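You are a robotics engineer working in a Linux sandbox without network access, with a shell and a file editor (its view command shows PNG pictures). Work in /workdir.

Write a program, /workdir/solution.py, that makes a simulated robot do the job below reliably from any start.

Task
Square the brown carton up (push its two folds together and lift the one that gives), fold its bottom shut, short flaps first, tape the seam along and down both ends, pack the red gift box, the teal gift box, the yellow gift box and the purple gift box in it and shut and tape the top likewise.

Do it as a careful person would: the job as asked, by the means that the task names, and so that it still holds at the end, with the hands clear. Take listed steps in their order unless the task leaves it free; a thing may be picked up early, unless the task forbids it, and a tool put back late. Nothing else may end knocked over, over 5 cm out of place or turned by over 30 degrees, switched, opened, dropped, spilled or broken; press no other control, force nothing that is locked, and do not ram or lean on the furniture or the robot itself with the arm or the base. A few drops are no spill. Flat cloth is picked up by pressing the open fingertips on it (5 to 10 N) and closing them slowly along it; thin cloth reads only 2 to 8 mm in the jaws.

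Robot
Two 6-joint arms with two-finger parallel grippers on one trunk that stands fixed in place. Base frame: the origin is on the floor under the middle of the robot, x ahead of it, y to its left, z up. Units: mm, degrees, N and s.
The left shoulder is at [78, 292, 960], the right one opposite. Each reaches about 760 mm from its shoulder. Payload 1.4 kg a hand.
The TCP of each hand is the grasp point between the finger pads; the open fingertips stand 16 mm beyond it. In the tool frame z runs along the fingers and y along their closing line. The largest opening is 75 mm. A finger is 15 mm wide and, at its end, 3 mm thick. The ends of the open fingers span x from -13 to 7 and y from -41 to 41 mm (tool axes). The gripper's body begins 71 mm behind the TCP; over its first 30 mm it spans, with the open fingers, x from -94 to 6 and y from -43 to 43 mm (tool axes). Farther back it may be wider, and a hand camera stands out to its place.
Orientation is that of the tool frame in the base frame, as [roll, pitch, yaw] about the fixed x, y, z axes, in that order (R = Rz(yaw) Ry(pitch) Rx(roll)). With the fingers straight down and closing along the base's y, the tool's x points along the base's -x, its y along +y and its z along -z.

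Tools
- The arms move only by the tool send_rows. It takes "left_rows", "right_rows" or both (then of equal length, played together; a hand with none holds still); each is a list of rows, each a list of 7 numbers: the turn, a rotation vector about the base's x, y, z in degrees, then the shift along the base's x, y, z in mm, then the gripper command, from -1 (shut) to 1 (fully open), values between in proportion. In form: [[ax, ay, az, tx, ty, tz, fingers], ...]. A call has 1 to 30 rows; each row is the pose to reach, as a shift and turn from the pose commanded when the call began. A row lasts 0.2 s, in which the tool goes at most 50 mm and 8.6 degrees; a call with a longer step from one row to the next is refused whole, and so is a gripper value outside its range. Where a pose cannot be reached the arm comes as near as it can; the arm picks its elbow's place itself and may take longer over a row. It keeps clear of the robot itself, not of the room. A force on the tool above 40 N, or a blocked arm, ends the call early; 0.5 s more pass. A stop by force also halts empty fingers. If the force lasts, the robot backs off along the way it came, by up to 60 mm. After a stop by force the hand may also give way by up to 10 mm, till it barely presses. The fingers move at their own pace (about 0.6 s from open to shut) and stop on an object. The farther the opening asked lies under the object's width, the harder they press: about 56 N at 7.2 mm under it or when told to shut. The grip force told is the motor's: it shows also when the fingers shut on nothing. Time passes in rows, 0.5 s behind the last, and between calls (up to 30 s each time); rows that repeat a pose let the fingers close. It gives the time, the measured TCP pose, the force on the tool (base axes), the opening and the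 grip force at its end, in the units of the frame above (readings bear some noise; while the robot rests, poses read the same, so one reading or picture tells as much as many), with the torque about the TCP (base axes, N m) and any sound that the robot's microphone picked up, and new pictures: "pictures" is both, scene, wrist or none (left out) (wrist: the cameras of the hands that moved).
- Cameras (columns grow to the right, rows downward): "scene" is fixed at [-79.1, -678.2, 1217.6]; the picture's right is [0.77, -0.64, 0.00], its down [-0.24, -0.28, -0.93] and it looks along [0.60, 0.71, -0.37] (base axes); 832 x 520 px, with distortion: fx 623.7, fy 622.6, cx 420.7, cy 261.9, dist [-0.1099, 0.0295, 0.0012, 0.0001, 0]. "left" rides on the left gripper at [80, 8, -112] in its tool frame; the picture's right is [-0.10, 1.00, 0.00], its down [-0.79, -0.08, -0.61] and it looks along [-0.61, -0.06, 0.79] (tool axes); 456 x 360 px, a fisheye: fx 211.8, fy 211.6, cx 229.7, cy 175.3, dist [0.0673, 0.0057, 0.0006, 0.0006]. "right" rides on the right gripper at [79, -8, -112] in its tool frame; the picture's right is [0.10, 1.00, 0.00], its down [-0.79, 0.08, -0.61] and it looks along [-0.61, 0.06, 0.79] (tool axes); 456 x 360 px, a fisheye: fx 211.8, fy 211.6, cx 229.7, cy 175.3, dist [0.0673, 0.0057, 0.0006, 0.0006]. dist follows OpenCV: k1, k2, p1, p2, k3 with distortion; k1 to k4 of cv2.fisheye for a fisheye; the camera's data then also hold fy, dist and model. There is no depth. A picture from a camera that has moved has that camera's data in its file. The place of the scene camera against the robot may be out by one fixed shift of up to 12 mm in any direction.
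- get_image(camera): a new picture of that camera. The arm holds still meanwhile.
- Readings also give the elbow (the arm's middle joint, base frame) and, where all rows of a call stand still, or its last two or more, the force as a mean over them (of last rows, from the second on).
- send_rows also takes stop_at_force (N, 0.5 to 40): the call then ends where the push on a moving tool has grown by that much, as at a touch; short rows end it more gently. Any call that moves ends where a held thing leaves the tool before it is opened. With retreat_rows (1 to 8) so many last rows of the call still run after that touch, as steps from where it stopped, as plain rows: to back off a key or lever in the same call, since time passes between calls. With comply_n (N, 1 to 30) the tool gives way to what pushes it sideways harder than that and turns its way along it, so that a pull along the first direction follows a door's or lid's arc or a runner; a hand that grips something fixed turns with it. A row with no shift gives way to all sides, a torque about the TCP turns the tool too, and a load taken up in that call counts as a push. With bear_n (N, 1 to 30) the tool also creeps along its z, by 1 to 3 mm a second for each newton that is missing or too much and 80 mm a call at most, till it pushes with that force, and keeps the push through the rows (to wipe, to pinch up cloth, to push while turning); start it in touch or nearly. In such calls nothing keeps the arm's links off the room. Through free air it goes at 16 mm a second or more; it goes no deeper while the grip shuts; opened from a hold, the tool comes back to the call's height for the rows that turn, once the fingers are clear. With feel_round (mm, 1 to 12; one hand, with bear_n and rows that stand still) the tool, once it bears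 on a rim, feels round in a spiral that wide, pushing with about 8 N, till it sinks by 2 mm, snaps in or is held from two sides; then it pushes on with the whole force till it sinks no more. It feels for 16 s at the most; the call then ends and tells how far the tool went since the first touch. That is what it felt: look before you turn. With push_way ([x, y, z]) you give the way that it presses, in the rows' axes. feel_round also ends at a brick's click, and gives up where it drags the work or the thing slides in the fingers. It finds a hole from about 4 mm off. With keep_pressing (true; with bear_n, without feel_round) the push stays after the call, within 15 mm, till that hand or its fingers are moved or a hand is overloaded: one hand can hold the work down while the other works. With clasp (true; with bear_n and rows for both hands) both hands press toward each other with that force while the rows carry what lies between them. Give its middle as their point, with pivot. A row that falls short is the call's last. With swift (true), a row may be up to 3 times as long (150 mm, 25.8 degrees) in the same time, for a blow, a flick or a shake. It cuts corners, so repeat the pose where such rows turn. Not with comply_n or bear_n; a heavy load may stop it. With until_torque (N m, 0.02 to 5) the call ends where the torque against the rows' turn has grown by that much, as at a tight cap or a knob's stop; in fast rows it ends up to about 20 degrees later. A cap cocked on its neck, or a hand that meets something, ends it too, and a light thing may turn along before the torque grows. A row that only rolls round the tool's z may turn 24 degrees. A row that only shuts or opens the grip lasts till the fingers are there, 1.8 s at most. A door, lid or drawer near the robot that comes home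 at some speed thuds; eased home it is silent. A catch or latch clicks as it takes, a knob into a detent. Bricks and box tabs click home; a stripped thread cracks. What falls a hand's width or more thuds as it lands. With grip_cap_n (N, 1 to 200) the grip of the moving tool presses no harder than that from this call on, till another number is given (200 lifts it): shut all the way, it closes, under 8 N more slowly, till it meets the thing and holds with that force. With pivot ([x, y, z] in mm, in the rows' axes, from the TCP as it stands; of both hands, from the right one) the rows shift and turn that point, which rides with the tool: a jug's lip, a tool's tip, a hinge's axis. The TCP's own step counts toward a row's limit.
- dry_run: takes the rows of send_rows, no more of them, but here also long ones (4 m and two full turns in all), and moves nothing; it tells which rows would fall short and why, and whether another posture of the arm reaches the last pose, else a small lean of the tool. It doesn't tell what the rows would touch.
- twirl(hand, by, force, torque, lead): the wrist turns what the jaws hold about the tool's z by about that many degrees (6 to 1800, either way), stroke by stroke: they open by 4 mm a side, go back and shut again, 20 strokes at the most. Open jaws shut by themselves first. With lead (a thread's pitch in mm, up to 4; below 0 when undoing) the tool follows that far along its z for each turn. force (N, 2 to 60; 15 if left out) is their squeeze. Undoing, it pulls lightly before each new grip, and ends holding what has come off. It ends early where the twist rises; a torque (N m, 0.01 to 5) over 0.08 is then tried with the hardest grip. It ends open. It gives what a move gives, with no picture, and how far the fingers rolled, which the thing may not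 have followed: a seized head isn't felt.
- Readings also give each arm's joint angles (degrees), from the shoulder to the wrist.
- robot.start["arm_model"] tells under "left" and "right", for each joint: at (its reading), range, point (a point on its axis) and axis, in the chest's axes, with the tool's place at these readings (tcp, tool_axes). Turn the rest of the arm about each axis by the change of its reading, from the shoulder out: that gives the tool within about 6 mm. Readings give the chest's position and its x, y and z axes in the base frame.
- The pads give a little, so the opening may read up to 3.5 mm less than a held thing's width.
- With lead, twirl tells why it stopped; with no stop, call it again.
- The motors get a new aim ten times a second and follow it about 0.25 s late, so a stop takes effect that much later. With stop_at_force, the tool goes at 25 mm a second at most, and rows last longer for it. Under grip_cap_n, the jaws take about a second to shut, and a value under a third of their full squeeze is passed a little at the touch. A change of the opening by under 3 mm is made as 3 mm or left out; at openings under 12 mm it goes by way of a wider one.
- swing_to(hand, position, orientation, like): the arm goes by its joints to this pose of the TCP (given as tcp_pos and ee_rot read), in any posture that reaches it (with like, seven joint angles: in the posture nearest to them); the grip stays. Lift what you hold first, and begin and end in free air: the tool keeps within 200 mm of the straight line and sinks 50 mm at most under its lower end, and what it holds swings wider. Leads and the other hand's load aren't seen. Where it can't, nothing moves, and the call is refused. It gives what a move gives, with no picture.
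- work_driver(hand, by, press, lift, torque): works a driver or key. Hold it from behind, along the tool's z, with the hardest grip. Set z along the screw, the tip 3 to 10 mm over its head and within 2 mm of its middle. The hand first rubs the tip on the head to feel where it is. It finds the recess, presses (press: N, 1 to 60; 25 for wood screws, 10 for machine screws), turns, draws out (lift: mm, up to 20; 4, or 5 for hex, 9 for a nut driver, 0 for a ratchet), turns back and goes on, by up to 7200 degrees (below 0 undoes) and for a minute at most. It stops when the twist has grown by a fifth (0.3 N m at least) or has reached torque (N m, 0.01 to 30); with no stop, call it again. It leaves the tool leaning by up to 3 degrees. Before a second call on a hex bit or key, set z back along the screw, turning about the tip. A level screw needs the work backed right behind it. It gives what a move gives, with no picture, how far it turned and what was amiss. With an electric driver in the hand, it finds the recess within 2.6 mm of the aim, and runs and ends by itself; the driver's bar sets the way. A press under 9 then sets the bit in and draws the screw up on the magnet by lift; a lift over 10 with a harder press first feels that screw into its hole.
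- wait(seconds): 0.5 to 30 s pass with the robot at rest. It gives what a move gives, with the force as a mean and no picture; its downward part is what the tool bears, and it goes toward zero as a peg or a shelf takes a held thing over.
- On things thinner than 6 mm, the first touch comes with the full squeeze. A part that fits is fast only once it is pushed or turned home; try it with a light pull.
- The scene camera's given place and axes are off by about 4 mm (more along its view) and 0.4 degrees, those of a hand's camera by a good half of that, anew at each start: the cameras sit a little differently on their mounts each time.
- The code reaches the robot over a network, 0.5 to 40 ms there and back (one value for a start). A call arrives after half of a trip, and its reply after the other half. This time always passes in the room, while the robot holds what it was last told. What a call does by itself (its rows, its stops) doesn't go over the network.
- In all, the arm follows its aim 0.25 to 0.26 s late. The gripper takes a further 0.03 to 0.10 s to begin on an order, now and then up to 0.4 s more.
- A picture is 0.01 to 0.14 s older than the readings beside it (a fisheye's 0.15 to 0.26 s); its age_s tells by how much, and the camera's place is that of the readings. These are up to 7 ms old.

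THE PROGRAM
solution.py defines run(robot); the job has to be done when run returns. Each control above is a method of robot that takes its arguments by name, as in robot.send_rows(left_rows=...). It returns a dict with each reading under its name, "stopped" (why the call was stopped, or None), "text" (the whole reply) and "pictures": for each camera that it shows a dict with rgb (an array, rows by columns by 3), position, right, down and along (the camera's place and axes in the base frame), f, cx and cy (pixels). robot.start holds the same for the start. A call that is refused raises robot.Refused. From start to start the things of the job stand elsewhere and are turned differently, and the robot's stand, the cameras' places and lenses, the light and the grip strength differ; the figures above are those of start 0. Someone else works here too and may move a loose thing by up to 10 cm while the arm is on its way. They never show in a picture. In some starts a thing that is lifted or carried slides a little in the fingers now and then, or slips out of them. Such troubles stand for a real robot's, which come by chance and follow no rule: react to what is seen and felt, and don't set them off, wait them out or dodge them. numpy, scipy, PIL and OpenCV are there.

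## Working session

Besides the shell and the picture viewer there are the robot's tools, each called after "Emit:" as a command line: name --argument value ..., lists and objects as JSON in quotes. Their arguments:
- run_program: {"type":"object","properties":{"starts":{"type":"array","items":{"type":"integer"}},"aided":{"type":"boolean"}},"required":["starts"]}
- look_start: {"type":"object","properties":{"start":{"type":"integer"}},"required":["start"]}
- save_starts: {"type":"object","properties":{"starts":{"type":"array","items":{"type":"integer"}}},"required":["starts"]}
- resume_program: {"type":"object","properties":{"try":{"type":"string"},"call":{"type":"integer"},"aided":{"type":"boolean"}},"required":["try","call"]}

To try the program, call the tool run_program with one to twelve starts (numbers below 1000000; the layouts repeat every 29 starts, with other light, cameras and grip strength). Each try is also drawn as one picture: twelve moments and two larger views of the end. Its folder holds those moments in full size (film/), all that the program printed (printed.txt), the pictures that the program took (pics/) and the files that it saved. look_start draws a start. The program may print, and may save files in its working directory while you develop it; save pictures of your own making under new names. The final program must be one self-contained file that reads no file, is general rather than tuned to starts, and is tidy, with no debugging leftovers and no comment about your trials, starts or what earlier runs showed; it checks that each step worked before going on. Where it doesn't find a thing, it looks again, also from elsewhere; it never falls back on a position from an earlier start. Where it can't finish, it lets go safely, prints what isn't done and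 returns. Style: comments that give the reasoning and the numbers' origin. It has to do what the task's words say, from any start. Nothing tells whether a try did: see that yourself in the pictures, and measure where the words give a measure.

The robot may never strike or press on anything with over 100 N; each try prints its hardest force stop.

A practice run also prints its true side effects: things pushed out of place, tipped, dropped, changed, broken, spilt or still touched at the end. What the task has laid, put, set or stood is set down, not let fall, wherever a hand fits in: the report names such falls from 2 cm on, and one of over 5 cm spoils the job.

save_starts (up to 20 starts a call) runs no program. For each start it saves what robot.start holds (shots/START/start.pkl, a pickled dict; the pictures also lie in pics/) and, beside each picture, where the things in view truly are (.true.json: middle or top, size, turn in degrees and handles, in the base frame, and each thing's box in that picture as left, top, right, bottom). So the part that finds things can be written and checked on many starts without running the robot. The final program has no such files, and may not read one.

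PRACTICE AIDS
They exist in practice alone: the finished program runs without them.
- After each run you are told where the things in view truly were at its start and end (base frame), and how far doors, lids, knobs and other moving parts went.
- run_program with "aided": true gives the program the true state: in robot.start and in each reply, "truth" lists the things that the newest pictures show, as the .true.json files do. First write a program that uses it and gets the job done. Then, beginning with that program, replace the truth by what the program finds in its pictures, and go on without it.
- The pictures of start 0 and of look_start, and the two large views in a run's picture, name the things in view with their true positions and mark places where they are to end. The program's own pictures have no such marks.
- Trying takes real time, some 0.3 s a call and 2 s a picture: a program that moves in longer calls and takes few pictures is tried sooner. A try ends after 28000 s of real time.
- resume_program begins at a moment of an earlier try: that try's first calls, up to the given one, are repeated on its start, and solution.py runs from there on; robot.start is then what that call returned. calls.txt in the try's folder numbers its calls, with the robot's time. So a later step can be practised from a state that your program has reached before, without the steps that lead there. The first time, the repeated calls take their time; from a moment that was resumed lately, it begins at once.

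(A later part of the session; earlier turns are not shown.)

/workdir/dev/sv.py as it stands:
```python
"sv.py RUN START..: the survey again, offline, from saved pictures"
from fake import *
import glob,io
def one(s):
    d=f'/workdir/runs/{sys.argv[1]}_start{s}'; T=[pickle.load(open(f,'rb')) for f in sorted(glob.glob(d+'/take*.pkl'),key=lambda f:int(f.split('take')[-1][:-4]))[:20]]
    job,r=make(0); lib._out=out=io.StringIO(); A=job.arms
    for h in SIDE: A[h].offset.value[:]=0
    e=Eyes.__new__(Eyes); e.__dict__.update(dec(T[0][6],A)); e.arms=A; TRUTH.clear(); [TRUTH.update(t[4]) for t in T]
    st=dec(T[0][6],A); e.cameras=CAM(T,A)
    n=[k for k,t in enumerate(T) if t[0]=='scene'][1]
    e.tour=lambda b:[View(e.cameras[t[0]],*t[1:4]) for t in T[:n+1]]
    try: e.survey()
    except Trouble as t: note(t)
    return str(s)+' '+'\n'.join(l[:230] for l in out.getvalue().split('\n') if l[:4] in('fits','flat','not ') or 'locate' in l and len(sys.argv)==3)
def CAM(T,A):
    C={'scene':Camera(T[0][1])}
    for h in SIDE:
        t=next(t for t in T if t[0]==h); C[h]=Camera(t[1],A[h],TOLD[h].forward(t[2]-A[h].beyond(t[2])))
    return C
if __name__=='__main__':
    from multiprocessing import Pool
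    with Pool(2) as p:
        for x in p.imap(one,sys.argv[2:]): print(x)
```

```bash
cd /workdir; sed -n 325,336p src/a_geometry.py; sed -n 1,12p src/b_motion.py; cat dev/harness.py; cat dev/exp.py; cat dev/build.py
```

```text
        if not count or len(tried) == 25:
            break
        if all(right.variant[j] != right.variant[k] or norm(rotvec(right.R[j] @ right.R[k].T)) > 11 for k in tried):
            tried.append(j)
            apart = gap(left.balls[:count], right.balls[j]).min(1)
            total = left.cost[:count] + cost + shortfall(apart, want) / 8
            best = min(best, (total.min(), total.argmin(), j, apart[total.argmin()]))
    _, i, j, apart = best
    note('both', best, left.room[i], right.room[j], left.variant[i], right.variant[j], left.R[i].T[[0, 2]].round(2).tolist(), right.R[j].T[[0, 2]].round(2).tolist())  # DEV
    if min(left.room[i], right.room[j], apart - 12) < -3:
        raise Trouble("the two hands find no room to work together")
    return {"left": left.R[i], "right": right.R[j]}, {"left": left.variant[i], "right": right.variant[j]}
# ---------------------------------------------------------------- moving the arms

# Where a hand is to be: its tool point `point` at `at`, turned as R, with the jaws `opening` mm
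# apart (None: as they are), pushing with `force`.
Way = namedtuple("Way", "at R opening force point", defaults=(None, ZERO, TIP))
# What a hand holds: its width in the jaws, and, in the tool frame, its balls and its weight's centre.
Held = namedtuple("Held", "width balls centre weight", defaults=(ZERO, 0.0))
NOTHING = Held(0, np.zeros((0, 4)))
PLATE = Block((50, 0, 865), np.eye(3), (250, 870, 90))  # it carries the arms
ROOM = [Block((700, 0, TABLE - 100), np.eye(3), (1000, 3000, 200)), PLATE,
        Block((400, 530, 1000), np.eye(3), (2000, 200, 2000))]  # the room's left wall
MAX_LAG = (84, 16.5)  # a hand that trails its aim by over 100 mm or 20 degrees counts as blocked
# ================================================================ DEV HARNESS
import pickle,sys
np.set_printoptions(precision=1,suppress=True,linewidth=220)
_out=None; CALL=[0]; JOB=[None]
I=lambda v:'('+','.join(str(int(round(x))) for x in v)+')'
def _f(a):
    if isinstance(a,(float,np.floating)): return f'{a:.1f}'
    if isinstance(a,(tuple,list)) and not hasattr(a,'_fields'): return '['+' '.join(x if isinstance(x,str) else f'{x:.2f}'.rstrip('0').rstrip('.') if isinstance(x,float) else _f(x) for x in a)+']'
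    return str(a)
def note(*a):
    global _out
    if _out is None: _out=open('say.txt','w')
    print(*map(_f,a),file=_out,flush=True)
TRUTH={}; LAST=[]
def _truth(r):
    for t in r.get('truth',[]): TRUTH[t['name']]=dict(t,call=CALL[0])
def lagtxt(s,h):
    (p,R),(q,S)=TOLD[h].forward(s.sent[h]),TOLD[h].forward(s.reading(h)); a=norm(rotvec(R@S.T))
    return f' L{norm(p-q):.0f}/{a:.0f}' if a>11 or norm(p-q)>60 else ''
def _log(s):
    CALL[0]+=1; r=s.reply; b=JOB[0].box if JOB[0] else None; _truth(r)
    if not hasattr(s,'_last'): s._last={}
    out=[]
    for h in SIDE:
        w=s.way[h]
        if s._last.get(h) is w and norm(s._last[h+'p']-s.at(h))<2: continue
        s._last[h]=w; s._last[h+'p']=s.at(h); L=(lambda v:v@b.axes) if b else (lambda v:v)
        out.append(f"{h[0]}{I(b.local(s.at(h)) if b else s.at(h))} e{I(L(s.at(h)-w.at))} F{I(L(s.push(h)))} o{s.width(h):.0f}"+lagtxt(s,h))
    note(CALL[0],f"{r['clock']:.0f}s",*out,r['stopped'] or '',r.get('heard',''))
Arms.log=_log
def state(r):
    T={t['name']:t for t in r.get('truth',[])}; out=[]
    for n,t in T.items():
        if 'now' in t and (abs(t['now'])>1.5) and not any(k in n for k in('back wall','left wall')): out.append(''.join(w[0] for w in n.split()[2:]).upper()+f"={t['now']:.0f}")
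    if 'brown carton left wall' in T and 'brown carton right wall' in T:
        a,b=[np.array(T[f'brown carton {s} wall']['centre']) for s in('left','right')]; out.append(I((a+b)/2)+f'y{heading(b-a):.0f}')
    if 'brown carton' in T: out.append(f"t{T['brown carton']['tilt']}")
    b=JOB[0].box if JOB[0] else None
    for n,t in T.items():
        if 'gift box' in n and b is not None and abs(b.local(np.array(t['centre']))[:2]/[115,80]).max()<1: out.append(n[0]+I(b.local(np.array(t['centre'])))+f"{wrap(t['yaw']-b.yaw,90):.0f}/{t['tilt']:.0f}")
    note('     ',*sorted(out))
class Spy:
    "counts calls and notes the truth"
    def __init__(s,r): s.r=r; s.start=r.start; s.Refused=r.Refused; _truth(r.start)
    def __getattr__(s,k): return getattr(s.r,k)
    def get_image(s,camera): r=s.r.get_image(camera=camera); CALL[0]+=1; _truth(r); s.last=r; return r
PEEK=[False]
def _peek(s,*cams):
    if FAKE or not PEEK[0]: return
    for c in cams or ('scene',): r=s.robot.get_image(camera=c)
    state(r)
Eyes.peek=_peek
def taken(e,name,picture,joints):
    if FAKE or not SAVE[0]: return
    pickle.dump((name,picture,joints,(lambda b:b[b[:,2]<ALOFT])(np.vstack([e.arms.body(h) for h in SIDE]))+[0,0,0,3],dict(TRUTH),enc(JOB[0].box),enc({k:v for k,v in e.__dict__.items() if k not in('robot','arms','cameras','views')})),open(f'take{CALL[0]}.pkl','wb'))
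SAVE=[True]
def seen(e,best,views):
    b=best[1]; draw(f'look{CALL[0]}.png',3,1.2,things=[e.carton_thing(b,(0,)*8)] if b else None); T={n[13:]:t for n,t in TRUTH.items() if n.startswith('brown carton') and t['call']>CALL[0]-3}
    note('LOOK',round(100*best[0]),b and np.array(b.pose()),b and ('up' if b.upright else 'lying'))
    if b and 'left wall' in T and 'right wall' in T:
        p,q=[np.array(T[f'{k} wall']['centre']) for k in('left','right')]; note('   err',b.centre-(p+q)/2,wrap(b.yaw-heading(q-p),180),'corner',T['right wall']['now'],*[''.join(w[0] for w in n.split()).upper()+f"={t['now']:.0f}" for n,t in T.items() if 'flap' in n and abs(t['now'])>1.5])
def enc(v):
    if isinstance(v,Arm): return ('@arm',v.hand)
    if hasattr(v,'_fields'): return ('@',type(v).__name__,[enc(x) for x in v])
    if type(v) is tuple: return ('@t',[enc(x) for x in v])
    if isinstance(v,dict): return {k:enc(x) for k,x in v.items()}
    if isinstance(v,list): return [enc(x) for x in v]
    if type(v).__module__==enc.__module__ and hasattr(v,'__dict__'): return ('@',type(v).__name__,enc(v.__dict__))
    return v
def dec(v,arms=None):
    if isinstance(v,tuple) and v and isinstance(v[0],str) and v[0]=='@t': return tuple(dec(x,arms) for x in v[1])
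    if isinstance(v,tuple) and v and isinstance(v[0],str) and v[0]=='@arm': return arms[v[1]]
    if isinstance(v,tuple) and v and isinstance(v[0],str) and v[0]=='@':
        c=globals()[v[1]]
        if isinstance(v[2],list): return c(*[dec(x,arms) for x in v[2]])
        o=c.__new__(c); o.__dict__.update(dec(v[2],arms))
        if c is Block: o.__init__(o.centre,o.axes,2*o.half)
        return o
    if isinstance(v,dict): return {k:dec(x,arms) for k,x in v.items()}
    if isinstance(v,list): return [dec(x,arms) for x in v]
    return v
def _key(r): return np.array([r['clock'],*r['right_tcp_pos'],*r['left_tcp_pos']])
def keep(job,tag=''):
    if FAKE: return
    job.arms.wait(.5); note('=== KEPT',tag,'at call',CALL[0])
    a={k:v for k,v in job.arms.__dict__.items() if k not in('robot','reply','_last','model')}; e={k:v for k,v in job.eyes.__dict__.items() if k not in('robot','arms','views')}
    j={k:v for k,v in job.__dict__.items() if k not in('arms','eyes')}; m={h:(job.arms[h].offset.value,job.arms[h].mounting.value) for h in SIDE}
    for f in ('/workdir/dev/st/'+'_'.join(map(str,_key(job.arms.reply))),'state.pkl'): pickle.dump((enc(a),enc(e),enc(j),CALL[0],TRUTH,m),open(f,'wb'))
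def load_state(job,f):
    a,e,j,CALL[0],T,m=pickle.load(open(f,'rb')); job.arms.__dict__.update(dec(a)); job.eyes.__dict__.update(dec(e,job.arms)); job.__dict__.update(dec(j)); TRUTH.update(T); JOB[0]=job
    for h in SIDE: job.arms[h].offset.value[:],job.arms[h].mounting.value[:]=m[h]
def begin(robot):
    "a Job, at the start or at a kept moment"
    spy=Spy(robot)
    if robot.start['clock']<1: JOB[0]=Job(spy); return JOB[0]
    spy.start=dict(robot.start,pictures=pickle.load(open('/workdir/shots/0/start.pkl','rb'))['pictures']); job=Job(spy)
    me=_key(job.arms.reply); d,f=min((abs(np.array(f.split('_'),float)-me).max(),f) for f in os.listdir('/workdir/dev/st'))
    assert d<2,'no state'
    load_state(job,'/workdir/dev/st/'+f); return job
FAKE=False
def why(arm,stops,R,point,opening,cost):
    note('why',arm.hand,float(cost),R.T[[0,2]].round(2).tolist())
    for k,s in enumerate(stops):
        q,m=arm.inverse(s.at-s.turn@R@point,s.turn@R); b=arm.body(q,opening); c=[clearance(b[TIPS:],[x]) for x in s.blocks]+[60]
        note('  ',k,I(s.at),I(q),f'm{m:.0f}',f'c{min(c):.0f}@{np.argmin(c)}',f'n{clearance(b[FINGERS:],s.near):.0f}')
WHY=[False]

def draw(name='/workdir/dev/z.png',cols=4,k=1,V=None,things=None):
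    if FAKE: return
    V,things,edges=V or LAST[0],things or LAST[1],LAST[2]; ims=[]
    for v in V:
        im=cv2.resize(np.clip(v.image*165*(.6+.4*v.usable[...,None]),0,255).astype(np.uint8),None,fx=k,fy=k,interpolation=cv2.INTER_CUBIC)
        for t in things:
            b=t.blocks(); i,l,_,_=outline(v,b,[x for u in things if u is not t for x in u.blocks()])
            if len(i):
                for u in v.project(placed(b,i,l)): cv2.circle(im,tuple(((u+.5)*k-.5).round().astype(int)),1,(255,0,255),-1)
        for e in edges:
            if e.view is v:
                for u in e.found: cv2.circle(im,tuple(((u+.5)*k-.5).round().astype(int)),1,(0,255,0),-1)
        ims.append(cv2.resize(im,(int(456*k),int(360*k)),interpolation=cv2.INTER_AREA))
    while len(ims)%cols: ims.append(ims[0]*0)
    cv2.imwrite(name.replace('.png','.jpg') if name[0]!='/' else name,np.vstack([np.hstack(ims[j:j+cols]) for j in range(0,len(ims),cols)])[...,::-1])
def top_view(V,z=TABLE,s=2.,what=None):
    x,y=np.meshgrid(np.arange(950,200,-s),np.arange(480,-800,-s),indexing='ij'); P=np.stack([x,y,0*x+z],-1); A=[]
    for v in V:
        uv=v.project(P); im=sample(v.image if what is None else v.colour(what),uv).reshape(x.shape+(-1,)); im[sample(v.usable,uv)<.5]=np.nan; A.append(im)
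    return np.nan_to_num(np.nanmedian(A,0))

def flat_truth(T):
    C={n[13:]:np.array(t['centre'],float) for n,t in T.items() if n.startswith('brown carton ') and 'centre' in t and 'inside' not in n}
    f=Carton.lying(0,0,0,FLAT).panels(); key={'left':(SHORT,-1),'right':(SHORT,1),'back':(LONG,1),'front':(LONG,-1)}
    A=[];B=[]
    for n,c in C.items():
        w=n.split(); A.append(f[(0 if w[1]=='wall' else 1 if w[1]=='bottom' else -1,*key[w[0]])].centre); B.append(c)
    A,B=np.array(A),np.array(B); return least_squares(lambda p:((A@yawed(p[2]).T+[p[0],p[1],0])-B)[:,:2].ravel(),[450,-100,-80]).x
def report(eyes,views,flat,things):
    for h in SIDE: note(h,eyes.arms[h].offset.value,eyes.arms[h].mounting.value,eyes.cameras[h].error.value)
    note('scene',eyes.cameras['scene'].error.value,'edge',eyes.edge,'strays',[int(norm(v.stray.value*[7,7,7,1,1,1])) for v in views])
    note('fits',int(100*flat.fit),{n:int(100*t.fit) for n,t in things.items()},'card',things['card'].pose.value)
    if 'brown carton' in TRUTH:
        out=['flat',flat.pose.value-flat_truth(TRUTH)]
        for n,t in things.items():
            T=TRUTH.get({'gun':'red tape gun','gift':'gift board','tape':'tape board'}.get(n,n+' gift box'))
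            if T: p=T['centre']+(n=='gun')*yawed(T['yaw'])@[36.5,7.5,0]; out+=[n,np.r_[t.pose.value[:2]-p[:2],wrap(t.pose.value[2]-T['yaw'],90)]]
        note(*out)


SHORTS={'open the':'open','stand it on its end':'stand','square':'square','move it':'back',"fold the bottom's s":'short',"fold the bottom's f":'long',"fold the bottom's n":'long2','tape the b':'tape','tip':'tip','stand it on its b':'up',
 'pack the r':'pack0','pack the t':'pack1','pack the y':'pack2','pack the p':'pack3',"fold the top's s":'top',"fold the top's f":'topfar',"fold the top's n":'toplong','tape the t':'tape2','put the':'home'}
def plan(job,catch=False):
    def survey(): job.box=job.eyes.survey()
    if job.box is None: yield 'survey',survey
    tries=Counter()
    while steps:=job.to_do():
        what,how=steps[0]; n=next(v for k,v in SHORTS.items() if what.startswith(k)); 
        if n=='open' and job.box.corner>4.5: n='open2'
        tries[n]+=1
        def f():
            if tries[n]>(5 if catch else 3): raise Trouble('too many tries')
            if catch: return job.attempt(how)
            job.maybe=[]; how(); job.look()
        yield n,f


def missed(h,d,slack):
    if FAKE: return
    f=sys._getframe(2)
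    if f.f_code.co_name=='settle': f=f.f_back
    open('miss.txt','a').write(f"{f.f_code.co_name}+{f.f_lineno-f.f_code.co_firstlineno} {h} {slack} {d:.1f}\n")
STOP={'top':'tape2'}
def run(robot):
    job=begin(robot); PEEK[0]=True; SAVE[0]=True; first=None
    try:
        for n,f in plan(job,True):
            first=first or n; note('==',n); f(); keep(job,n)
            if n==STOP.get(first): break
        else: note('DONE')
    except Trouble as t: note('GIVE UP',t); job.eyes.peek('scene','right','left')
"build.py [final|dev] : concatenates src/*.py (and dev/harness.py + dev/exp.py) into solution.py"
import sys,glob,re
mode=sys.argv[1] if len(sys.argv)>1 else 'dev'
src='\n\n'.join(open(f).read() for f in sorted(glob.glob('/workdir/src/[a-z]_*.py')))
if mode=='final':
    src='\n'.join(l for l in src.split('\n') if not l.rstrip().endswith('# DEV'))
    open('/workdir/solution.py','w').write(src)
else:
    open('/workdir/dev/lib.py','w').write("import os\nos.environ['OMP_NUM_THREADS']=os.environ['OPENBLAS_NUM_THREADS']='1'\n"+src+'\n\n'+open('/workdir/dev/harness.py').read())
    open('/workdir/solution.py','w').write(open('/workdir/dev/lib.py').read()+'\n\n'+open('/workdir/dev/exp.py').read())
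```

```bash
cd /workdir; cat src/c_things.py; cat src/e_eyes.py
```

```text
# ---------------------------------------------------------------- the things of the job

SHORT, LONG = 0, 1
BOARD = 3.5  # thickness of the carton's card
FLAP = 76.4  # from hinge to edge
INSIDE = (150, 220)  # length of the short and the long walls
HALF_HEIGHT = (46.7, 50.7)  # the long walls are taller, so that their flaps lie on the short ones
FLAT = 2.1  # corner angle of the flat carton: the card's thickness keeps it from 0
SIDES = [(SHORT, -1), (SHORT, 1), (LONG, -1), (LONG, 1)]


class Carton:
    """The carton as a hinged model.

    U runs along the seam, to the right; A points to the end that is worked on; N = A x U points
    away from the robot when it stands, and up when it lies. `corner` is 90 when it is square.
    `flaps` and `under` are the fold angles, in the order of SIDES, at that end and the other."""

    def __init__(self, centre, U, A=Z, corner=90.0, flaps=(0,) * 4, under=(0,) * 4):
        self.centre, self.U, self.A, self.N = np.array(centre, float), U, A, np.cross(A, U)
        self.corner, self.flaps, self.under = corner, flaps, under
        self.axes = np.array([U, self.N, A]).T
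        self.yaw, self.upright, self.sealed = heading(U), A[2] > 0.5, under[0] > 45

    @classmethod
    def standing(cls, x, y, yaw, corner=90.0, sealed=False, flaps=(0,) * 4):
        """On its upright flaps, or on its sealed bottom."""
        height = HALF_HEIGHT[LONG] + (BOARD / 2 if sealed else FLAP)
        return cls((x, y, TABLE + height), yawed(yaw)[:, 0], Z, corner, flaps, (90 * sealed,) * 4)

    @classmethod
    def lying(cls, x, y, yaw, corner=90.0, sealed=False):
        """On a long wall, whose middle is at x, y, with the end to work on toward the robot."""
        U, ahead, _ = yawed(yaw).T
        centre = np.array([x, y, TABLE + BOARD]) + INSIDE[SHORT] / 2 * (U * cosd(corner) + Z * sind(corner))
        return cls(centre, U, -ahead, corner, under=(90 * sealed,) * 4)

    def but(self, **changes):
        return Carton(**{key: changes.get(key, getattr(self, key)) for key in ("centre", "U", "A", "corner", "flaps", "under")})

    def pose(self):
        x, y, _ = self.centre if self.upright else self.wall(LONG, -1)[0]
        return x, y, self.yaw, self.corner, *self.flaps

    def posed(self, x, y, yaw, corner, *flaps):
        return (Carton.standing if self.upright else Carton.lying)(x, y, yaw, corner, self.sealed).but(flaps=flaps)

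    def looseness(self):
        """By how much the corner and the flaps may be off."""
        if self.corner < 15:
            return 3 * (self.corner > FLAT), 0, 0, 0, 0
        return 1.5 if self.sealed else 12, *[10 if 10 < f < 80 else 5 for f in self.flaps]

    def point(self, u, n, a):
        """a counts from the short flaps' hinges."""
        return self.centre + self.axes @ [u, n, a + HALF_HEIGHT[SHORT]]

    def local(self, p):
        return (p - self.point(0, 0, 0)) @ self.axes

    def wall(self, kind, sign):
        """Its middle, its direction and its outward normal."""
        slant = self.U * cosd(self.corner) + self.N * sind(self.corner)
        along, across = (slant, self.U * INSIDE[LONG]) if kind == SHORT else (self.U, slant * INSIDE[SHORT])
        out = sign * unit(across - along * (across @ along))
        return self.centre + sign * across / 2 + out * BOARD / 2, along, out

    def flap(self, kind, sign, fold, end=1):
        """The middle of its hinge, its direction from there, and the normal of its outer face."""
        middle, _, out = self.wall(kind, sign)
        A = end * self.A
        return middle + A * HALF_HEIGHT[kind], A * cosd(fold) - out * sind(fold), out * cosd(fold) + A * sind(fold)

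    def panel(self, kind, sign, fold, end=1):
        hinge, outward, normal = self.flap(kind, sign, fold, end)
        return Block(hinge + outward * FLAP / 2, np.array([self.wall(kind, sign)[1], outward, normal]).T, (INSIDE[kind] - 6, FLAP, BOARD))

    def panels(self):
        """{(end, kind, sign): Block}; end 0 is the wall."""
        panels = {}
        for k, (kind, sign) in enumerate(SIDES):
            middle, along, out = self.wall(kind, sign)
            panels[0, kind, sign] = Block(middle, np.array([along, self.A, out]).T, (INSIDE[kind], 2 * HALF_HEIGHT[kind], BOARD))
            for end, folds in ((1, self.flaps), (-1, self.under)):
                panels[end, kind, sign] = self.panel(kind, sign, folds[k], end)
        return panels

    def blocks(self, *but_for):
        return [block for key, block in self.panels().items() if key not in but_for]

    def faces(self):
        """The blocks as pictures show them: when it lies flat, its dark rims are lost in their shadows."""
        return [Block(b.centre + 1.25 * Z, b.axes, 2 * b.half - [0, 1, 2.5]) if self.corner < 10 else b for b in self.blocks()]

    def hull(self, over=6):
        """One block from the table up to this height over the hinges; if it lies, round all of it."""
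        top, section = self.point(0, 0, over), (227 + 150 * abs(cosd(self.corner)), 150 * sind(self.corner) + 7)
        if self.upright:
            return Block((*top[:2], (top[2] + TABLE) / 2), self.axes, (*section, top[2] - TABLE))
        return Block(self.centre, self.axes, (*section, 2 * (HALF_HEIGHT[LONG] + FLAP)))


GIFTS = ("red", "teal", "yellow", "purple")
GIFT = np.array([54, 54, 76.0])
ON_BOARD = TABLE + 8

# Where a gift or the gun is: the middle of its foot, its yaw, and 90 for a gift that lies on its side.
Place = namedtuple("Place", "foot yaw tipped", defaults=(0,))


def gift_pose(gift, up=0):
    """The middle of its bottom, and its axes."""
    axes = yawed(gift.yaw) @ about(1, gift.tipped)
    return gift.foot + Z * (GIFT[0 if gift.tipped else 2] / 2 + up) - axes[:, 2] * GIFT[2] / 2, axes


def gift_blocks(gift, size=GIFT):
    bottom, axes = gift_pose(gift)
    return [Block(bottom + axes[:, 2] * GIFT[2] / 2, axes, size)]


# The tape gun in its own frame: the origin is the roller's middle, x runs from the handle to the
# nose, y from the roller's side to the roll's. It lies with z up.
ROLL = np.array([-104.5, 57.5, 0])  # middle of the roll of tape, whose radius is 55
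ROLLER = 12.5  # radius
GUN_CENTRE, GUN_WEIGHT = np.array([-121, 50, 0.0]), 4.4
GUN_BALLS = np.array([(x, 33, 0, 20) for x in (-281, -251, -221, -191)] + [(-6, 8, z, 20) for z in (-15, 15)]
                     + [(*(ROLL + 28 * yawed(a)[:, 0]), 36) for a in range(0, 360, 60)], float)


def gun_frame(gun):
    """Origin and axes of a lying gun, whose Place is that of its roll."""
    axes = yawed(gun.yaw)
    return gun.foot + Z * 29 - axes @ ROLL, axes


def gun_blocks(gun):
    origin, axes = gun_frame(gun)
    return ([Block(origin + axes @ [-232, 33, 0], axes, (126, 22, 36)), Block(origin + axes @ [-16, 10, 0], axes, (60, 50, 58))]
            + [Block(origin + axes @ ROLL, axes @ yawed(a), (102, 43, 58)) for a in (0, 45, 90, 135)])
# ---------------------------------------------------------------- finding the things

PARK = {"left": Way(np.array([250, 230, 990.0]), DOWN, 75), "right": Way(np.array([250, -110, 990.0]), DOWN, 75)}
ASIDE = {"left": Way(np.array([240, 335, 985.0]), DOWN), "right": Way(np.array([250, -360, 990.0]), DOWN)}

# Postures from which the hand's camera sees the middle of the table. They lie as far apart in
# every joint as can be, so that the pictures tell the joints' offsets apart.
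SURVEY = {"left": [(59, -18, 124, 50, 118, -30), (23, 27, 87, 29, 85, -105), (21, 37, 56, 79, 84, -107), (62, 71, 29, 71, 160, -98),
                   (63, 29, 107, -8, 109, 108), (8, 25, 124, -25, 32, 104), (-6, 62, 51, 77, 15, 70), (-8, -6, 129, 34, 25, 82)],
          "right": [(-10, -12, 110, 70, 85, -20), (-34, -11, 114, 64, 69, -109), (-23, 39, 64, 76, 72, -80), (45, 42, 84, 36, 159, -99),
                    (65, 35, 72, 79, 135, -95), (51, -15, 129, 44, 115, 105), (14, 25, 102, 41, 52, 97), (-32, 44, 95, 23, 10, 104)]}
UNSEEN = [Block((700, 0, TABLE), np.eye(3), (1000, 3000, 200)), Block((800, -130, 860), np.eye(3), (330, 700, 260))]  # before the first look
BOARDS = {"gift": (200, 200), "tape": (329, 159)}


# The shapes as pictures show them: the dark rims of flat things are lost in their shadows, and a gift's edges are rounded.

def flat_shape(x, y, yaw):
    return Carton.lying(x, y, yaw, FLAT).faces()


def gift_shape(x, y, yaw, z, tipped):
    return gift_blocks(Place(np.array([x, y, z]), yaw, tipped), GIFT - 1.4)


def gun_shape(x, y, yaw, z, _):
    """The gun's red parts: the hub's disc, as six crossed strips, and the handle."""
    origin, axes = gun_frame(Place(np.array([x, y, z]), yaw))
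    hub = [Block(origin + axes @ (ROLL + [0, 1.5, 24.5]), axes @ yawed(a), (75.5, 20.2, 1)) for a in range(0, 180, 30)]
    return hub + [Block(origin + axes @ [-229, 32, -2], axes, (126, 19, 30))]


def loose_thing(name, place):
    """A gift or the gun, to be fitted."""
    shape, colour = (gun_shape, "red") if name == "gun" else (gift_shape, name)
    return Thing(shape, colour, (*place.foot[:2], place.yaw, place.foot[2], place.tipped), (15, 15, 10, 0, 0))


def place_of(thing):
    x, y, yaw, z, tipped = thing.pose.value
    return Place(np.array([x, y, z]), yaw, tipped)


def card_shape(x, y, yaw):
    """The card with the instructions: an A3 sheet that leans back."""
    axes = yawed(yaw) @ about(1, 30)
    return [Block(np.array([x, y, TABLE + 5]) + axes[:, 2] * 148.5, axes, (3, 420, 297))]


def board_shape(name):
    return lambda x, y, yaw: [Block((x, y, ON_BOARD - 0.75), yawed(yaw), (*BOARDS[name], 1.5))]


def board_block(name, x, y, yaw):
    return Block((x, y, TABLE + 4), yawed(yaw), (*BOARDS[name], 8))


def facing(views, x, y, span, count=4):
    """The pictures that show this part of the table best."""
    spots = np.array([(x + a * span[0], y + b * span[1], TABLE + 40) for a in np.linspace(-1, 1, 7) for b in np.linspace(-1, 1, 7)])
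    return sorted(views, key=lambda v: -(sample(v.usable, v.project(spots)) * v.lens["f"] ** 0.5 / norm(spots - v.position)).sum())[:count]


def locate(views, thing, tries, others=(), free=()):
    """Seeks a thing in ever wider (span, turns, step) until it is found."""
    start = thing.pose.value.copy()
    for span, turns, step in tries:
        thing.pose = Guess(start, thing.pose.spread)
        search(facing(views, *start[:2], span), thing, span, turns, step)
        refine(facing(views, *thing.pose.value[:2], (50, 50), 5), [thing], [thing.pose, *free], others)
        note('  locate', thing.colour, thing.pose.value, round(100 * thing.fit), thing.seen)  # DEV
        if thing.found():
            return True
    return False


class Eyes:
    """Knows where the things are."""

    def __init__(self, robot, arms):
        self.robot, self.arms = robot, arms
        pictures = robot.start["pictures"]
        self.cameras = {h: Camera(pictures[h], arms[h], TOLD[h].forward(arms.reading(h))) for h in SIDE}
        self.cameras["scene"] = Camera(pictures["scene"])
        self.places = {}  # of the gun and the gifts, while they are on the table
        self.missing = set()  # those of them that have been dropped, or were not where they should be
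        self.boards, self.card, self.edge = {}, [], None

    def blocks(self, but_for=None):
        loose = [(gun_blocks if name == "gun" else gift_blocks)(place) for name, place in self.places.items() if name != but_for]
        return sum(loose, [*self.boards.values(), *self.card])

    def take(self, name):
        arms, camera = self.arms, self.cameras[name]
        picture, joints = self.robot.get_image(camera=name)["pictures"][name], None
        if camera.arm:  # the picture's own pose is newer than the last readings
            position, axes = told_pose(picture)
            R = axes @ camera.axes.T
            joints = arms.joints(name) - arms[name].offset.value + TOLD[name].inverse(position - R @ camera.position, R)[0] - arms.reading(name)
        taken(self, name, picture, joints)  # DEV
        balls = np.vstack([arms.body(h) if h == name else arms[h].body(arms.joints(h), arms.width(h)) for h in SIDE])
        return View(camera, picture, joints, balls[balls[:, 2] < ALOFT] + [0, 0, 0, 3])

    def tour(self, blocks):
        """Pictures from those of the survey's postures that the blocks leave free; the first and the last are the fixed camera's."""
        arms = self.arms
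        arms.travel(PARK, blocks)
        views = [self.take(name) for name in ("scene", "right", "left")]
        for h in SIDE:
            for q in np.array(SURVEY[h], float):
                if clearance(arms.body(h, q, 75), blocks) > 10:
                    arms.travel({h: Way(*arms[h].forward(q), 75, point=ZERO), OTHER[h]: ASIDE[OTHER[h]]}, blocks)
                    views.append(self.take(h))
        arms.travel(PARK, blocks)
        return views + [self.take("scene")]

    def survey(self):
        """Calibrates arms and cameras on the flat carton, then finds everything else; returns the carton."""
        missing = ["flat carton"]
        for _ in range(3):
            views = self.tour(ROOM + UNSEEN)
            flat = Thing(flat_shape, "brown", (480, -110, -60))
            if not any(locate([v], flat, [((150, 170), range(-88, 90, 4), 10)], free=[v.camera.error]) for v in views[:3]):
                continue
            after = Thing(flat_shape, "brown", flat.pose.value)
            refine(views[-1:], [after], [after.pose])
            if after.found() and norm(after.pose.value - flat.pose.value) < 4 or not after.sought:  # nobody has moved it meanwhile
                missing = self.study(views[:-1], flat)
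                if not missing:
                    return Carton.lying(*flat.pose.value, FLAT)
        raise Trouble("not to be seen: " + ", ".join(missing))

    def study(self, views, flat):
        """Returns the names of the things that it doesn't find."""
        calibration = [g for camera in self.cameras.values() for g in camera.guesses()] + [v.stray for v in views]
        for doubt in 1, 0.3:
            for view in views[1:]:
                align(view, [flat], doubt)
            refine(views, [flat], [flat.pose, *calibration], reaches=(8, 6, 4))

        # Each search starts on the side of the table where the thing is laid out, and then widens.
        left, right = Place(np.array([500, 150, ON_BOARD]), 0), Place(np.array([580, -480, ON_BOARD]), 0)
        things = {name: loose_thing(name, right if name == "gun" else left) for name in (*GIFTS, "gun")}
        for span, name in product([(200, 180), (200, 180), (260, 600)], GIFTS):  # the second time it is known which gift hides which
            if not things[name].found():
                others = [b for other in GIFTS if other != name and things[other].fit > 0.25 for b in things[other].blocks()]
                things[name] = loose_thing(name, left)
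                locate(views, things[name], [(span, range(0, 90, 18), 7)], others)
        locate(views, things["gun"], [((180, 150), range(-24, 25, 6), 8), ((260, 300), range(-180, 180, 8), 8)])
        if not all(t.found() for t in things.values()):
            return [name for name, t in things.items() if not t.found()]
        x, y, yaw = things["gun"].pose.value[:3]
        things["tape"] = Thing(board_shape("tape"), "brown", (x - 36 * cosd(yaw), y - 36 * sind(yaw), yaw))
        things["gift"] = Thing(board_shape("gift"), "brown", (*np.mean([things[name].pose.value[:2] for name in GIFTS], 0), 0))
        things["card"] = Thing(card_shape, "white", (780, -130, 0))
        gun = gun_blocks(place_of(things["gun"]))
        tall = gun + [b for name in GIFTS for b in things[name].blocks()]
        locate(views, things["tape"], [((40, 40), range(-12, 13, 4), 8), ((130, 130), range(-32, 33, 4), 8)], tall)
        locate(views, things["gift"], [((60, 60), range(0, 90, 5), 8), ((160, 160), range(0, 90, 5), 8)], tall)
        locate(views, things["card"], [((170, 240), range(-24, 25, 4), 12)], tall)

        sharp = [flat] + [things[name] for name in (*GIFTS, *BOARDS)]
        refine(views, sharp, [t.pose for t in sharp] + calibration, gun, (5, 3, 3))
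        refine(views, [things["gun"]], [things["gun"].pose], reaches=(4, 3))
        # A low fixed camera sees the boards' rims, which mislead it: so it is fitted once more without them.
        refine(views[:1], [flat] + [things[name] for name in (*GIFTS, "gun")], [views[0].camera.error], reaches=(14, 10, 6, 3))
        self.places = {name: place_of(things[name]) for name in (*GIFTS, "gun")}
        self.boards = {name: board_block(name, *things[name].pose.value) for name in BOARDS}
        self.card = things["card"].blocks()
        self.edge = self.table_edge(views, flat)
        report(self, views, flat, things)  # DEV
        return []

    def table_edge(self, views, flat):
        """The front edge runs along y, where the table's grey ends most sharply."""
        x, y = np.meshgrid(np.arange(520, 180, -4.0), np.arange(-700, 380, 8.0), indexing="ij")
        spots = np.stack([x, y, np.full_like(x, TABLE)], -1)
        bare = clearance(dots(spots)[:, :, None], self.blocks() + flat.blocks()) > 12
        weights = [sample(v.usable, v.project(spots)) * bare for v in views]
        grey = sum(w * sample(v.colour("grey"), v.project(spots)) for v, w in zip(views, weights)).sum(1) / (sum(weights).sum(1) + 1e-6)
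        return x[np.convolve(grey, [-1] * 4 + [1] * 4, "valid").argmax() + 4, 0] + 2

    def ground(self, place):
        """The place at the height of what is under it."""
        x, y, _ = place.foot
        return place._replace(foot=np.array([x, y, ON_BOARD if clearance(np.array([(x, y, TABLE + 4, 0)]), self.boards.values()) < 0 else TABLE]))

    def carton_thing(self, box, spread):
        return Thing(lambda *pose: box.posed(*pose).faces(), "brown", box.pose(), spread)

    def find_carton(self, views, guesses):
        """The guess that fits best, put where the pictures show it; the first guess is the likeliest."""
        best = (0, None)
        for attempt in ((28, 28), range(-9, 10, 3), 7), ((150, 150), range(-88, 90, 6), 10):
            for k, guess in enumerate(guesses):
                thing = self.carton_thing(guess, (15, 15, 8, *guess.looseness()))
                locate(views, thing, [attempt], self.blocks(), [v.stray for v in views])
                best = max(best, (thing.fit * (thing.seen > 40) - 0.04 * (k > 0), guess.posed(*thing.pose.value)), key=lambda b: b[0])
            if best[0] > 0.7:
                break
        seen(self, best, views)  # DEV
        return best[1] if best[0] > 0.5 else None

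    def find_loose(self, views, name, box):
        """Sees whether a gift or the gun is in its place, or else near it. What is hidden is taken to be there still."""
        place, others, missing = self.places[name], box.blocks() + self.blocks(name), name in self.missing

        def fitted(thing):
            near = facing(views, *thing.pose.value[:2], (50, 50), 6)
            refine(near, [thing], [thing.pose] + [v.stray for v in near], others, (6, 3))
            return thing

        best = fitted(loose_thing(name, place))
        note('check', name, best.pose.value - best.pose.mean, round(100 * best.fit), best.seen)  # DEV
        if missing or best.fit < 0.5 and best.sought > 25:
            # The old place has the benefit of the doubt, and so has a gift that stands.
            shapes = [(0, range(-90, 91, 6), 0)] if name == "gun" else [(0, range(-45, 45, 15), 0), (90, range(-90, 90, 15), 0.15)]
            bar = best.fit + (0.05 if missing else 0.25)
            for tipped, turns, handicap in shapes if missing else shapes[:1]:
                thing = loose_thing(name, place._replace(tipped=tipped))
                locate(views, thing, [((150, 150), turns, 6)], others)
                thing.pose.value[3] = thing.pose.mean[3] = self.ground(place_of(thing)).foot[2]
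                if fitted(thing).found() and thing.fit - handicap > bar:
                    best, bar = thing, thing.fit - handicap
            note('FOUND', name, best.pose.value, round(100 * best.fit), best.seen)  # DEV
        if best.found() and (missing or best.fit > 0.6 and apart(*place[:2], *place_of(best)[:2]) > 18):
            self.places[name] = place_of(best)
            self.missing.discard(name)

    def look(self, guesses):
        """Finds the carton and sees to the other things: from where the hands are, and from all round if one is missing."""
        views = self.views = [self.take(name) for name in ("scene", "right", "left")]
        box = self.find_carton(views, guesses)
        if not box or self.missing:
            views = self.tour(ROOM + UNSEEN + self.blocks() + [guess.hull(FLAP) for guess in ([box] if box else guesses)])
            box = box or self.find_carton(views, guesses)
        if not box:
            raise Trouble("the carton is not to be seen")
        for name in self.places:
            self.find_loose(views, name, box)
        if self.missing:
            raise Trouble("not to be seen: " + ", ".join(self.missing))
        return box

    def close_look(self, h, name, box):
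        """The place of a gift or the gun as the hand over it sees it."""
        thing = loose_thing(name, self.places[name])
        refine([self.take(h)], [thing], [thing.pose], box.blocks() + self.blocks(name))
        note('close', name, thing.pose.value - thing.pose.mean, round(100 * thing.fit), thing.seen, thing.sought)  # DEV
        draw(f'close{CALL[0]}.png', 1, 1.5)  # DEV
        if thing.sought > 15:
            if thing.fit < 0.4 or norm(thing.pose.value - thing.pose.mean) > 18:
                self.missing.add(name)
                raise Trouble(f"not where it was: {name}")
            self.places[name] = place_of(thing)
        return self.places[name]

    def sight(self, hands, box):
        """A close look at the carton, which corrects these hands' places against it."""
        views = self.views = [self.take(h) for h in hands]
        for view in views:
            view.stray.spread[:] = np.repeat([0.25, 3.5], 3)
        thing = self.carton_thing(box, (0, 0, 0.5, *np.divide(box.looseness(), 4)))
        refine(views, [thing], [thing.pose] + [v.stray for v in views], self.blocks(), (8, 5, 3))
        note('sight', *[v.stray.value[3:] for v in views], round(100 * thing.fit), thing.seen)  # DEV
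        draw(f'sight{CALL[0]}.png', len(views), 1.5)  # DEV
        if thing.sought > 30 and thing.fit < 0.5:
            raise Trouble("the carton is not where it was")
        for h, view in zip(hands, views):
            self.arms.nudge[h] = view.stray.value[3:]

    def band_offset(self, origin, axes, box):
        """How far along its axis the held gun's roller is from where it is thought to be.

        The last sight, along the seam, shows the band of tape that runs from the roller to the roll."""
        def shape(offset, skew):
            turned = axes @ about(1, skew)
            return [Block(origin + axes[:, 2] * offset - turned[:, 0] * 70, turned, (130, 16, 48))]

        band = Thing(shape, "tape", (0, 0), (10, 3))
        refine(self.views, [band], [band.pose], box.blocks(), (12, 8, 4, 3))
        note('band', band.pose.value, round(100 * band.fit), band.seen)  # DEV
        return band.pose.value[0] * (band.seen > 10)

    def sees_inside(self, h, name, box):
        """Whether this hand's camera sees the gift's colour through the carton's opening."""
        view = self.take(h)
        uv = view.project(np.array([box.point(u, n, -12) for u in range(-105, 106, 6) for n in range(-72, 73, 6)]))
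        area = 36 * (sample(view.colour(name), uv) * sample(view.usable, uv)).sum()
        note('inside', name, area)  # DEV
        return area > 200

    def seam_is_bare(self, box):
        """Whether the last look shows most of the seam without tape, which is twice as far from grey as the card beside it."""
        spots = np.array([[box.point(u, n, 6) for n in (-10, 10, -50, 50)] for u in range(-96, 97, 32)])
        best = np.zeros(len(spots))
        for view in self.views:
            chroma, usable = (sample(image, view.project(spots)) for image in (view.chroma, view.usable))
            best = np.maximum(best, chroma[:, :2].sum(1) / (chroma[:, 2:].sum(1) + 1e-6) * (usable.min(1) > 0.9))
        note('tape', best)  # DEV
        return ((0 < best) & (best < 1.15)).sum() > 4
```

```bash
cd /workdir; ls runs/097_start178 | head -40 | tr '\n' ' '; cat dev/lk.py dev/fake.py dev/all.py dev/t21.py
```

```text
calls.txt close202.jpg close205.jpg close219.jpg close222.jpg close282.jpg close285.jpg film film.png look111.jpg look135.jpg look159.jpg look179.jpg look199.jpg look217.jpg look279.jpg look301.jpg look344.jpg look356.jpg look368.jpg look65.jpg look90.jpg miss.txt pics printed.txt say.txt sight115.jpg sight139.jpg sight163.jpg sight183.jpg sight229.jpg sight44.jpg sight69.jpg sight93.jpg solution.py state.pkl take10.pkl take109.pkl take110.pkl take111.pkl "lk.py: helpers to replay looks offline"
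from fake import *
import glob,io
from sv import CAM
def takes(run,s): return {int(f.split('take')[-1][:-4]):f for f in glob.glob(f'/workdir/runs/{run}_start{s}/take*.pkl')}
def eyes_at(run,s,calls):
    "Eyes as they were at the last of these calls, and the views"
    F_=takes(run,s); T=[pickle.load(open(F_[c],'rb')) for c in calls]; job,r=make(0); A=job.arms
    a,e,j,_,_,m=pickle.load(open(f'/workdir/runs/{run}_start{s}/state.pkl','rb'))
    for h in SIDE: A[h].offset.value[:],A[h].mounting.value[:]=m[h]
    E=Eyes.__new__(Eyes); E.__dict__.update(dec(e,A)); E.__dict__.update(dec(T[0][6],A)); E.arms=A; TRUTH.clear(); TRUTH.update(T[-1][4])
    return E,[View(E.cameras[t[0]],*t[1:4]) for t in T],dec(T[0][5])
def show(V,things,k=3,size=110,name='/workdir/dev/z.png',cols=4,others=()):
    ims=[]
    for t in things:
      for v in V:
        b=t.blocks(); c=v.project(np.mean([x.centre for x in b],0)[None])[0]; im=np.clip(v.image*165*(.6+.4*v.usable[...,None]),0,255).astype(np.uint8)
        M=np.array([[k,0,(size/2-c[0])*k],[0,k,(size/2-c[1])*k]]); im=cv2.warpAffine(im,M,(size*k,size*k),flags=cv2.INTER_CUBIC)
        e=find_edges(v,t,b,others,3); i,l,_,_=outline(v,b,others); P=lambda u:tuple((u@M[:,:2].T+M[:,2]).round().astype(int))
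        if len(i):
            for u in v.project(placed(b,i,l)): cv2.circle(im,P(u),1,(255,0,255),-1)
            for u in e.found: cv2.circle(im,P(u),1,(0,255,0),-1)
        ims.append(im)
    while len(ims)%cols: ims.append(ims[0]*0)
    cv2.imwrite(name,np.vstack([np.hstack(ims[j:j+cols]) for j in range(0,len(ims),cols)])[...,::-1])
    return ims
def true_place(name):
    T=TRUTH['red tape gun' if name=='gun' else name+' gift box']; p=np.array(T['centre'],float)+(name=='gun')*yawed(T['yaw'])@[36.5,7.5,0]; return Place(np.array([*p[:2],ON_BOARD]),T['yaw'])
"kinematic stand-in for the robot and the eyes: checks reach and clearances without the simulator"
import sys,os,pickle,time; sys.path.insert(0,'/workdir/dev')
import lib; from lib import *
lib.FAKE=True; lib._out=sys.stdout
LAY=pickle.load(open('/workdir/dev/layouts.pkl','rb'))
START=pickle.load(open('/workdir/shots/0/start.pkl','rb'))
class F:
    class Refused(Exception): pass
    def __init__(s):
        s.start=START; s.r=dict(s.start); s.r['stopped']=None; s.t=0; s.job=None; s.low={}; s.calls=0
        s.p={h:(np.array(s.start[h+'_tcp_pos']),Rotation.from_euler('xyz',s.start[h+'_ee_rot'],degrees=True).as_matrix()) for h in SIDE}
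    def mark(s,k,v): s.low[k]=min(s.low.get(k,99),round(float(v)))
    def send_rows(s,left_rows=None,right_rows=None,**k):
        r=dict(s.r); s.t+=.2*len(left_rows or right_rows)+.5; r['clock']=s.t; s.calls+=1
        assert not(left_rows and right_rows) or len(left_rows)==len(right_rows)
        for h,rows in (('left',left_rows),('right',right_rows)):
            if rows:
                last=s.p[h]
                for w in rows:
                    p,R=s.p[h][0]+w[3:6],turn(w[:3])@s.p[h][1]
                    if norm(p-last[0])>50 or norm(rotvec(R@last[1].T))>8.6: print('ROW LONG',h,norm(p-last[0]),norm(rotvec(R@last[1].T)))
                    last=p,R
                s.p[h]=(p,R); r[h+'_opening']=max((w[6]+1)*37.5,s.gripped(h))
        a=s.job.arms
        for h in SIDE:   # pretend that the world pushes back exactly
            w=a.way[h]; q=TOLD[h].inverse(*s.p[h])[0]; q0,m=a.solve(h,w); lag=np.degrees(a.torque(h,q0,w.point,w.force)/STIFFNESS)
            tw=np.radians(lag)@a[h].jacobian(q0,ZERO); lag/=max(1,norm(tw[:3])*1000/MAX_LAG[0],np.degrees(norm(tw[3:]))/MAX_LAG[1]); p,R=TOLD[h].forward(q-lag)
            r[h+'_tcp_pos']=list(p); r[h+'_ee_rot']=list(Rotation.from_matrix(R).as_euler('xyz',degrees=True))
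            if (left_rows,right_rows)[h=='right']: s.mark('m'+h[0],m); s.mark('c'+h[0],min((a.sent[h]-LOW).min(),(HIGH-a.sent[h]).min()))
        r['heard']='rip snap'; s.r=r; return r
    def gripped(s,h):
        f=sys._getframe()
        while f:
            if f.f_code.co_name in WIDTH: s.__dict__['w'+h]=WIDTH[f.f_code.co_name]; break
            f=f.f_back
        else:
            if not s.job.arms.held[h].width: s.__dict__['w'+h]=0
        return s.__dict__.get('w'+h,0)
    def wait(s,seconds): s.t+=seconds; s.r=dict(s.r,clock=s.t); return s.r
    def swing_to(s,**k): return s.r
WIDTH={'roll_in':3.5,'stand_up':3.5,'pull_square':3.5,'pick':52,'grip_gun':22}
def watch(a):
    job=lib.JOB[0]; r=a.robot
    if not job or job.box is None: return
    B={h:a.body(h) for h in SIDE}; r.mark('gap',gap(B['left'],B['right']))
    for h,b in B.items():
        c=[clearance(b[FINGERS:],[k]) for k in job.around()]; r.mark('o'+h[0]+(str(np.argmin(c)) if min(c)<2 else ''),min(c))
        r.mark('b'+h[0],clearance(np.delete(b,np.s_[:FINGERS],0)[:23],job.box.blocks())) if job.box.upright else 0
class FakeEyes(Eyes):
    def __init__(s,robot,arms): s.robot,s.arms=robot,arms; s.places,s.boards,s.card,s.edge,s.missing={},{},[],None,set()
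    def survey(s):
        L=LAY[s.layout]; s.arms.travel(PARK,ROOM+UNSEEN)
        s.places={n:Place(np.array([*g[:2],ON_BOARD]),g[2]) for n,g in L['gifts'].items()}
        s.boards={'gift':board_block('gift',*L['gb']),'tape':board_block('tape',*L['tb'])}; s.card=card_shape(*L['card']); s.edge=L['edge']
        s.places['gun']=Place(np.array([*L['gun'][:2],ON_BOARD]),L['gun'][2]); return Carton.lying(*L['flat'],FLAT)
    def look(s,g):
        b=g[0]; p=np.array(b.pose()); p[:3]+=s.rng.normal(0,1,3)*s.noise; return b.posed(*p)
    def sight(s,*a,**k): pass
    def close_look(s,h,name,box): return s.places[name]
    def band_offset(s,*a): return 0
    def sees_inside(s,*a): return True
    def seam_is_bare(s,*a): return 0
    def take(s,*a): pass
    def peek(s,*a): pass
def make(layout,seed=0,noise=(4,4,2),verbose=False):
    lib.Eyes=FakeEyes; r=F(); lib.JOB[0]=None; lib.Arms.log=watch
    job=Job(r); r.job=job; lib.JOB[0]=job; rng=np.random.default_rng(seed*100+layout); job.eyes.layout,job.eyes.rng,job.eyes.noise=layout,rng,np.array(noise)
    for h in SIDE:
        job.arms[h].offset.value[:]=np.clip(rng.normal(0,1,6),-1.5,1.5)*[.5,.5,.5,3.3,1.2,3.3]; job.arms.take_stock(h)
    if not verbose: lib._out=open('/dev/null','w')
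    return job,r
"all.py layouts [v]: offline run of the whole plan"
import sys; sys.path.insert(0,'/workdir/dev')
from fake import *
def one(i,seed=0,verbose=False):
    job,r=make(i,seed,verbose=verbose); out=[]; t0=time.process_time()
    for name,f in plan(job):
        r.low={}
        if verbose: print('==',name)
        try: f()
        except Trouble as t: out.append(f'**{name}: {t}'); break
        bad={k:v for k,v in r.low.items() if v<{'m':1,'c':-99,'o':0,'b':0,'g':10}[k[0]] and not(k[0]=='b' and name in('short','long','top','long2','toplong')) and not(name[:3] in('tap','pac','hom') and k[2:] in('0','3','4') and v>-14)}
        if verbose: print('   ',r.low,round(r.t))
        if bad: out.append(name+':'+','.join(f'{k}{v}' for k,v in bad.items()))
    return f'{i} [{r.t:.0f}s cpu{time.process_time()-t0:.0f}] '+' '.join(out)
if __name__=='__main__':
    a=sys.argv[1]; L=range(29) if a=='all' else eval('['+a+']'); seed=int(os.environ.get('SEED',0))
    if len(sys.argv)>2: print(one(L[0],seed,True))
    else:
        from multiprocessing import Pool; from functools import partial
        with Pool(int(os.environ.get('N',2))) as p:
            for s in p.imap(partial(one,seed=seed),L): print(s,flush=True)
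"t21.py step next layouts: one step offline from snapshots, notes shown"
from snap import *
import io
def one(i):
    job,r=load(i,sys.argv[1]); lib._out=o=io.StringIO(); out=[]
    for name,f in plan(job):
        if name==sys.argv[2]: break
        r.low={}
        try: f()
        except Trouble as t: out.append(f'**{name}: {t}'); break
        out.append(name+':'+','.join(f'{k}{v}' for k,v in r.low.items() if v<12))
    return f'{i} {I(job.box.centre[:2])} '+' '.join(out)+' '+' ; '.join(l for l in o.getvalue().split('\n') if l.startswith(tuple(os.environ.get('K','end').split(','))))
if __name__=='__main__':
    from multiprocessing import Pool
    with Pool(2) as p:
        for s in p.imap(one,eval('['+sys.argv[3]+']')): print(s,flush=True)
```

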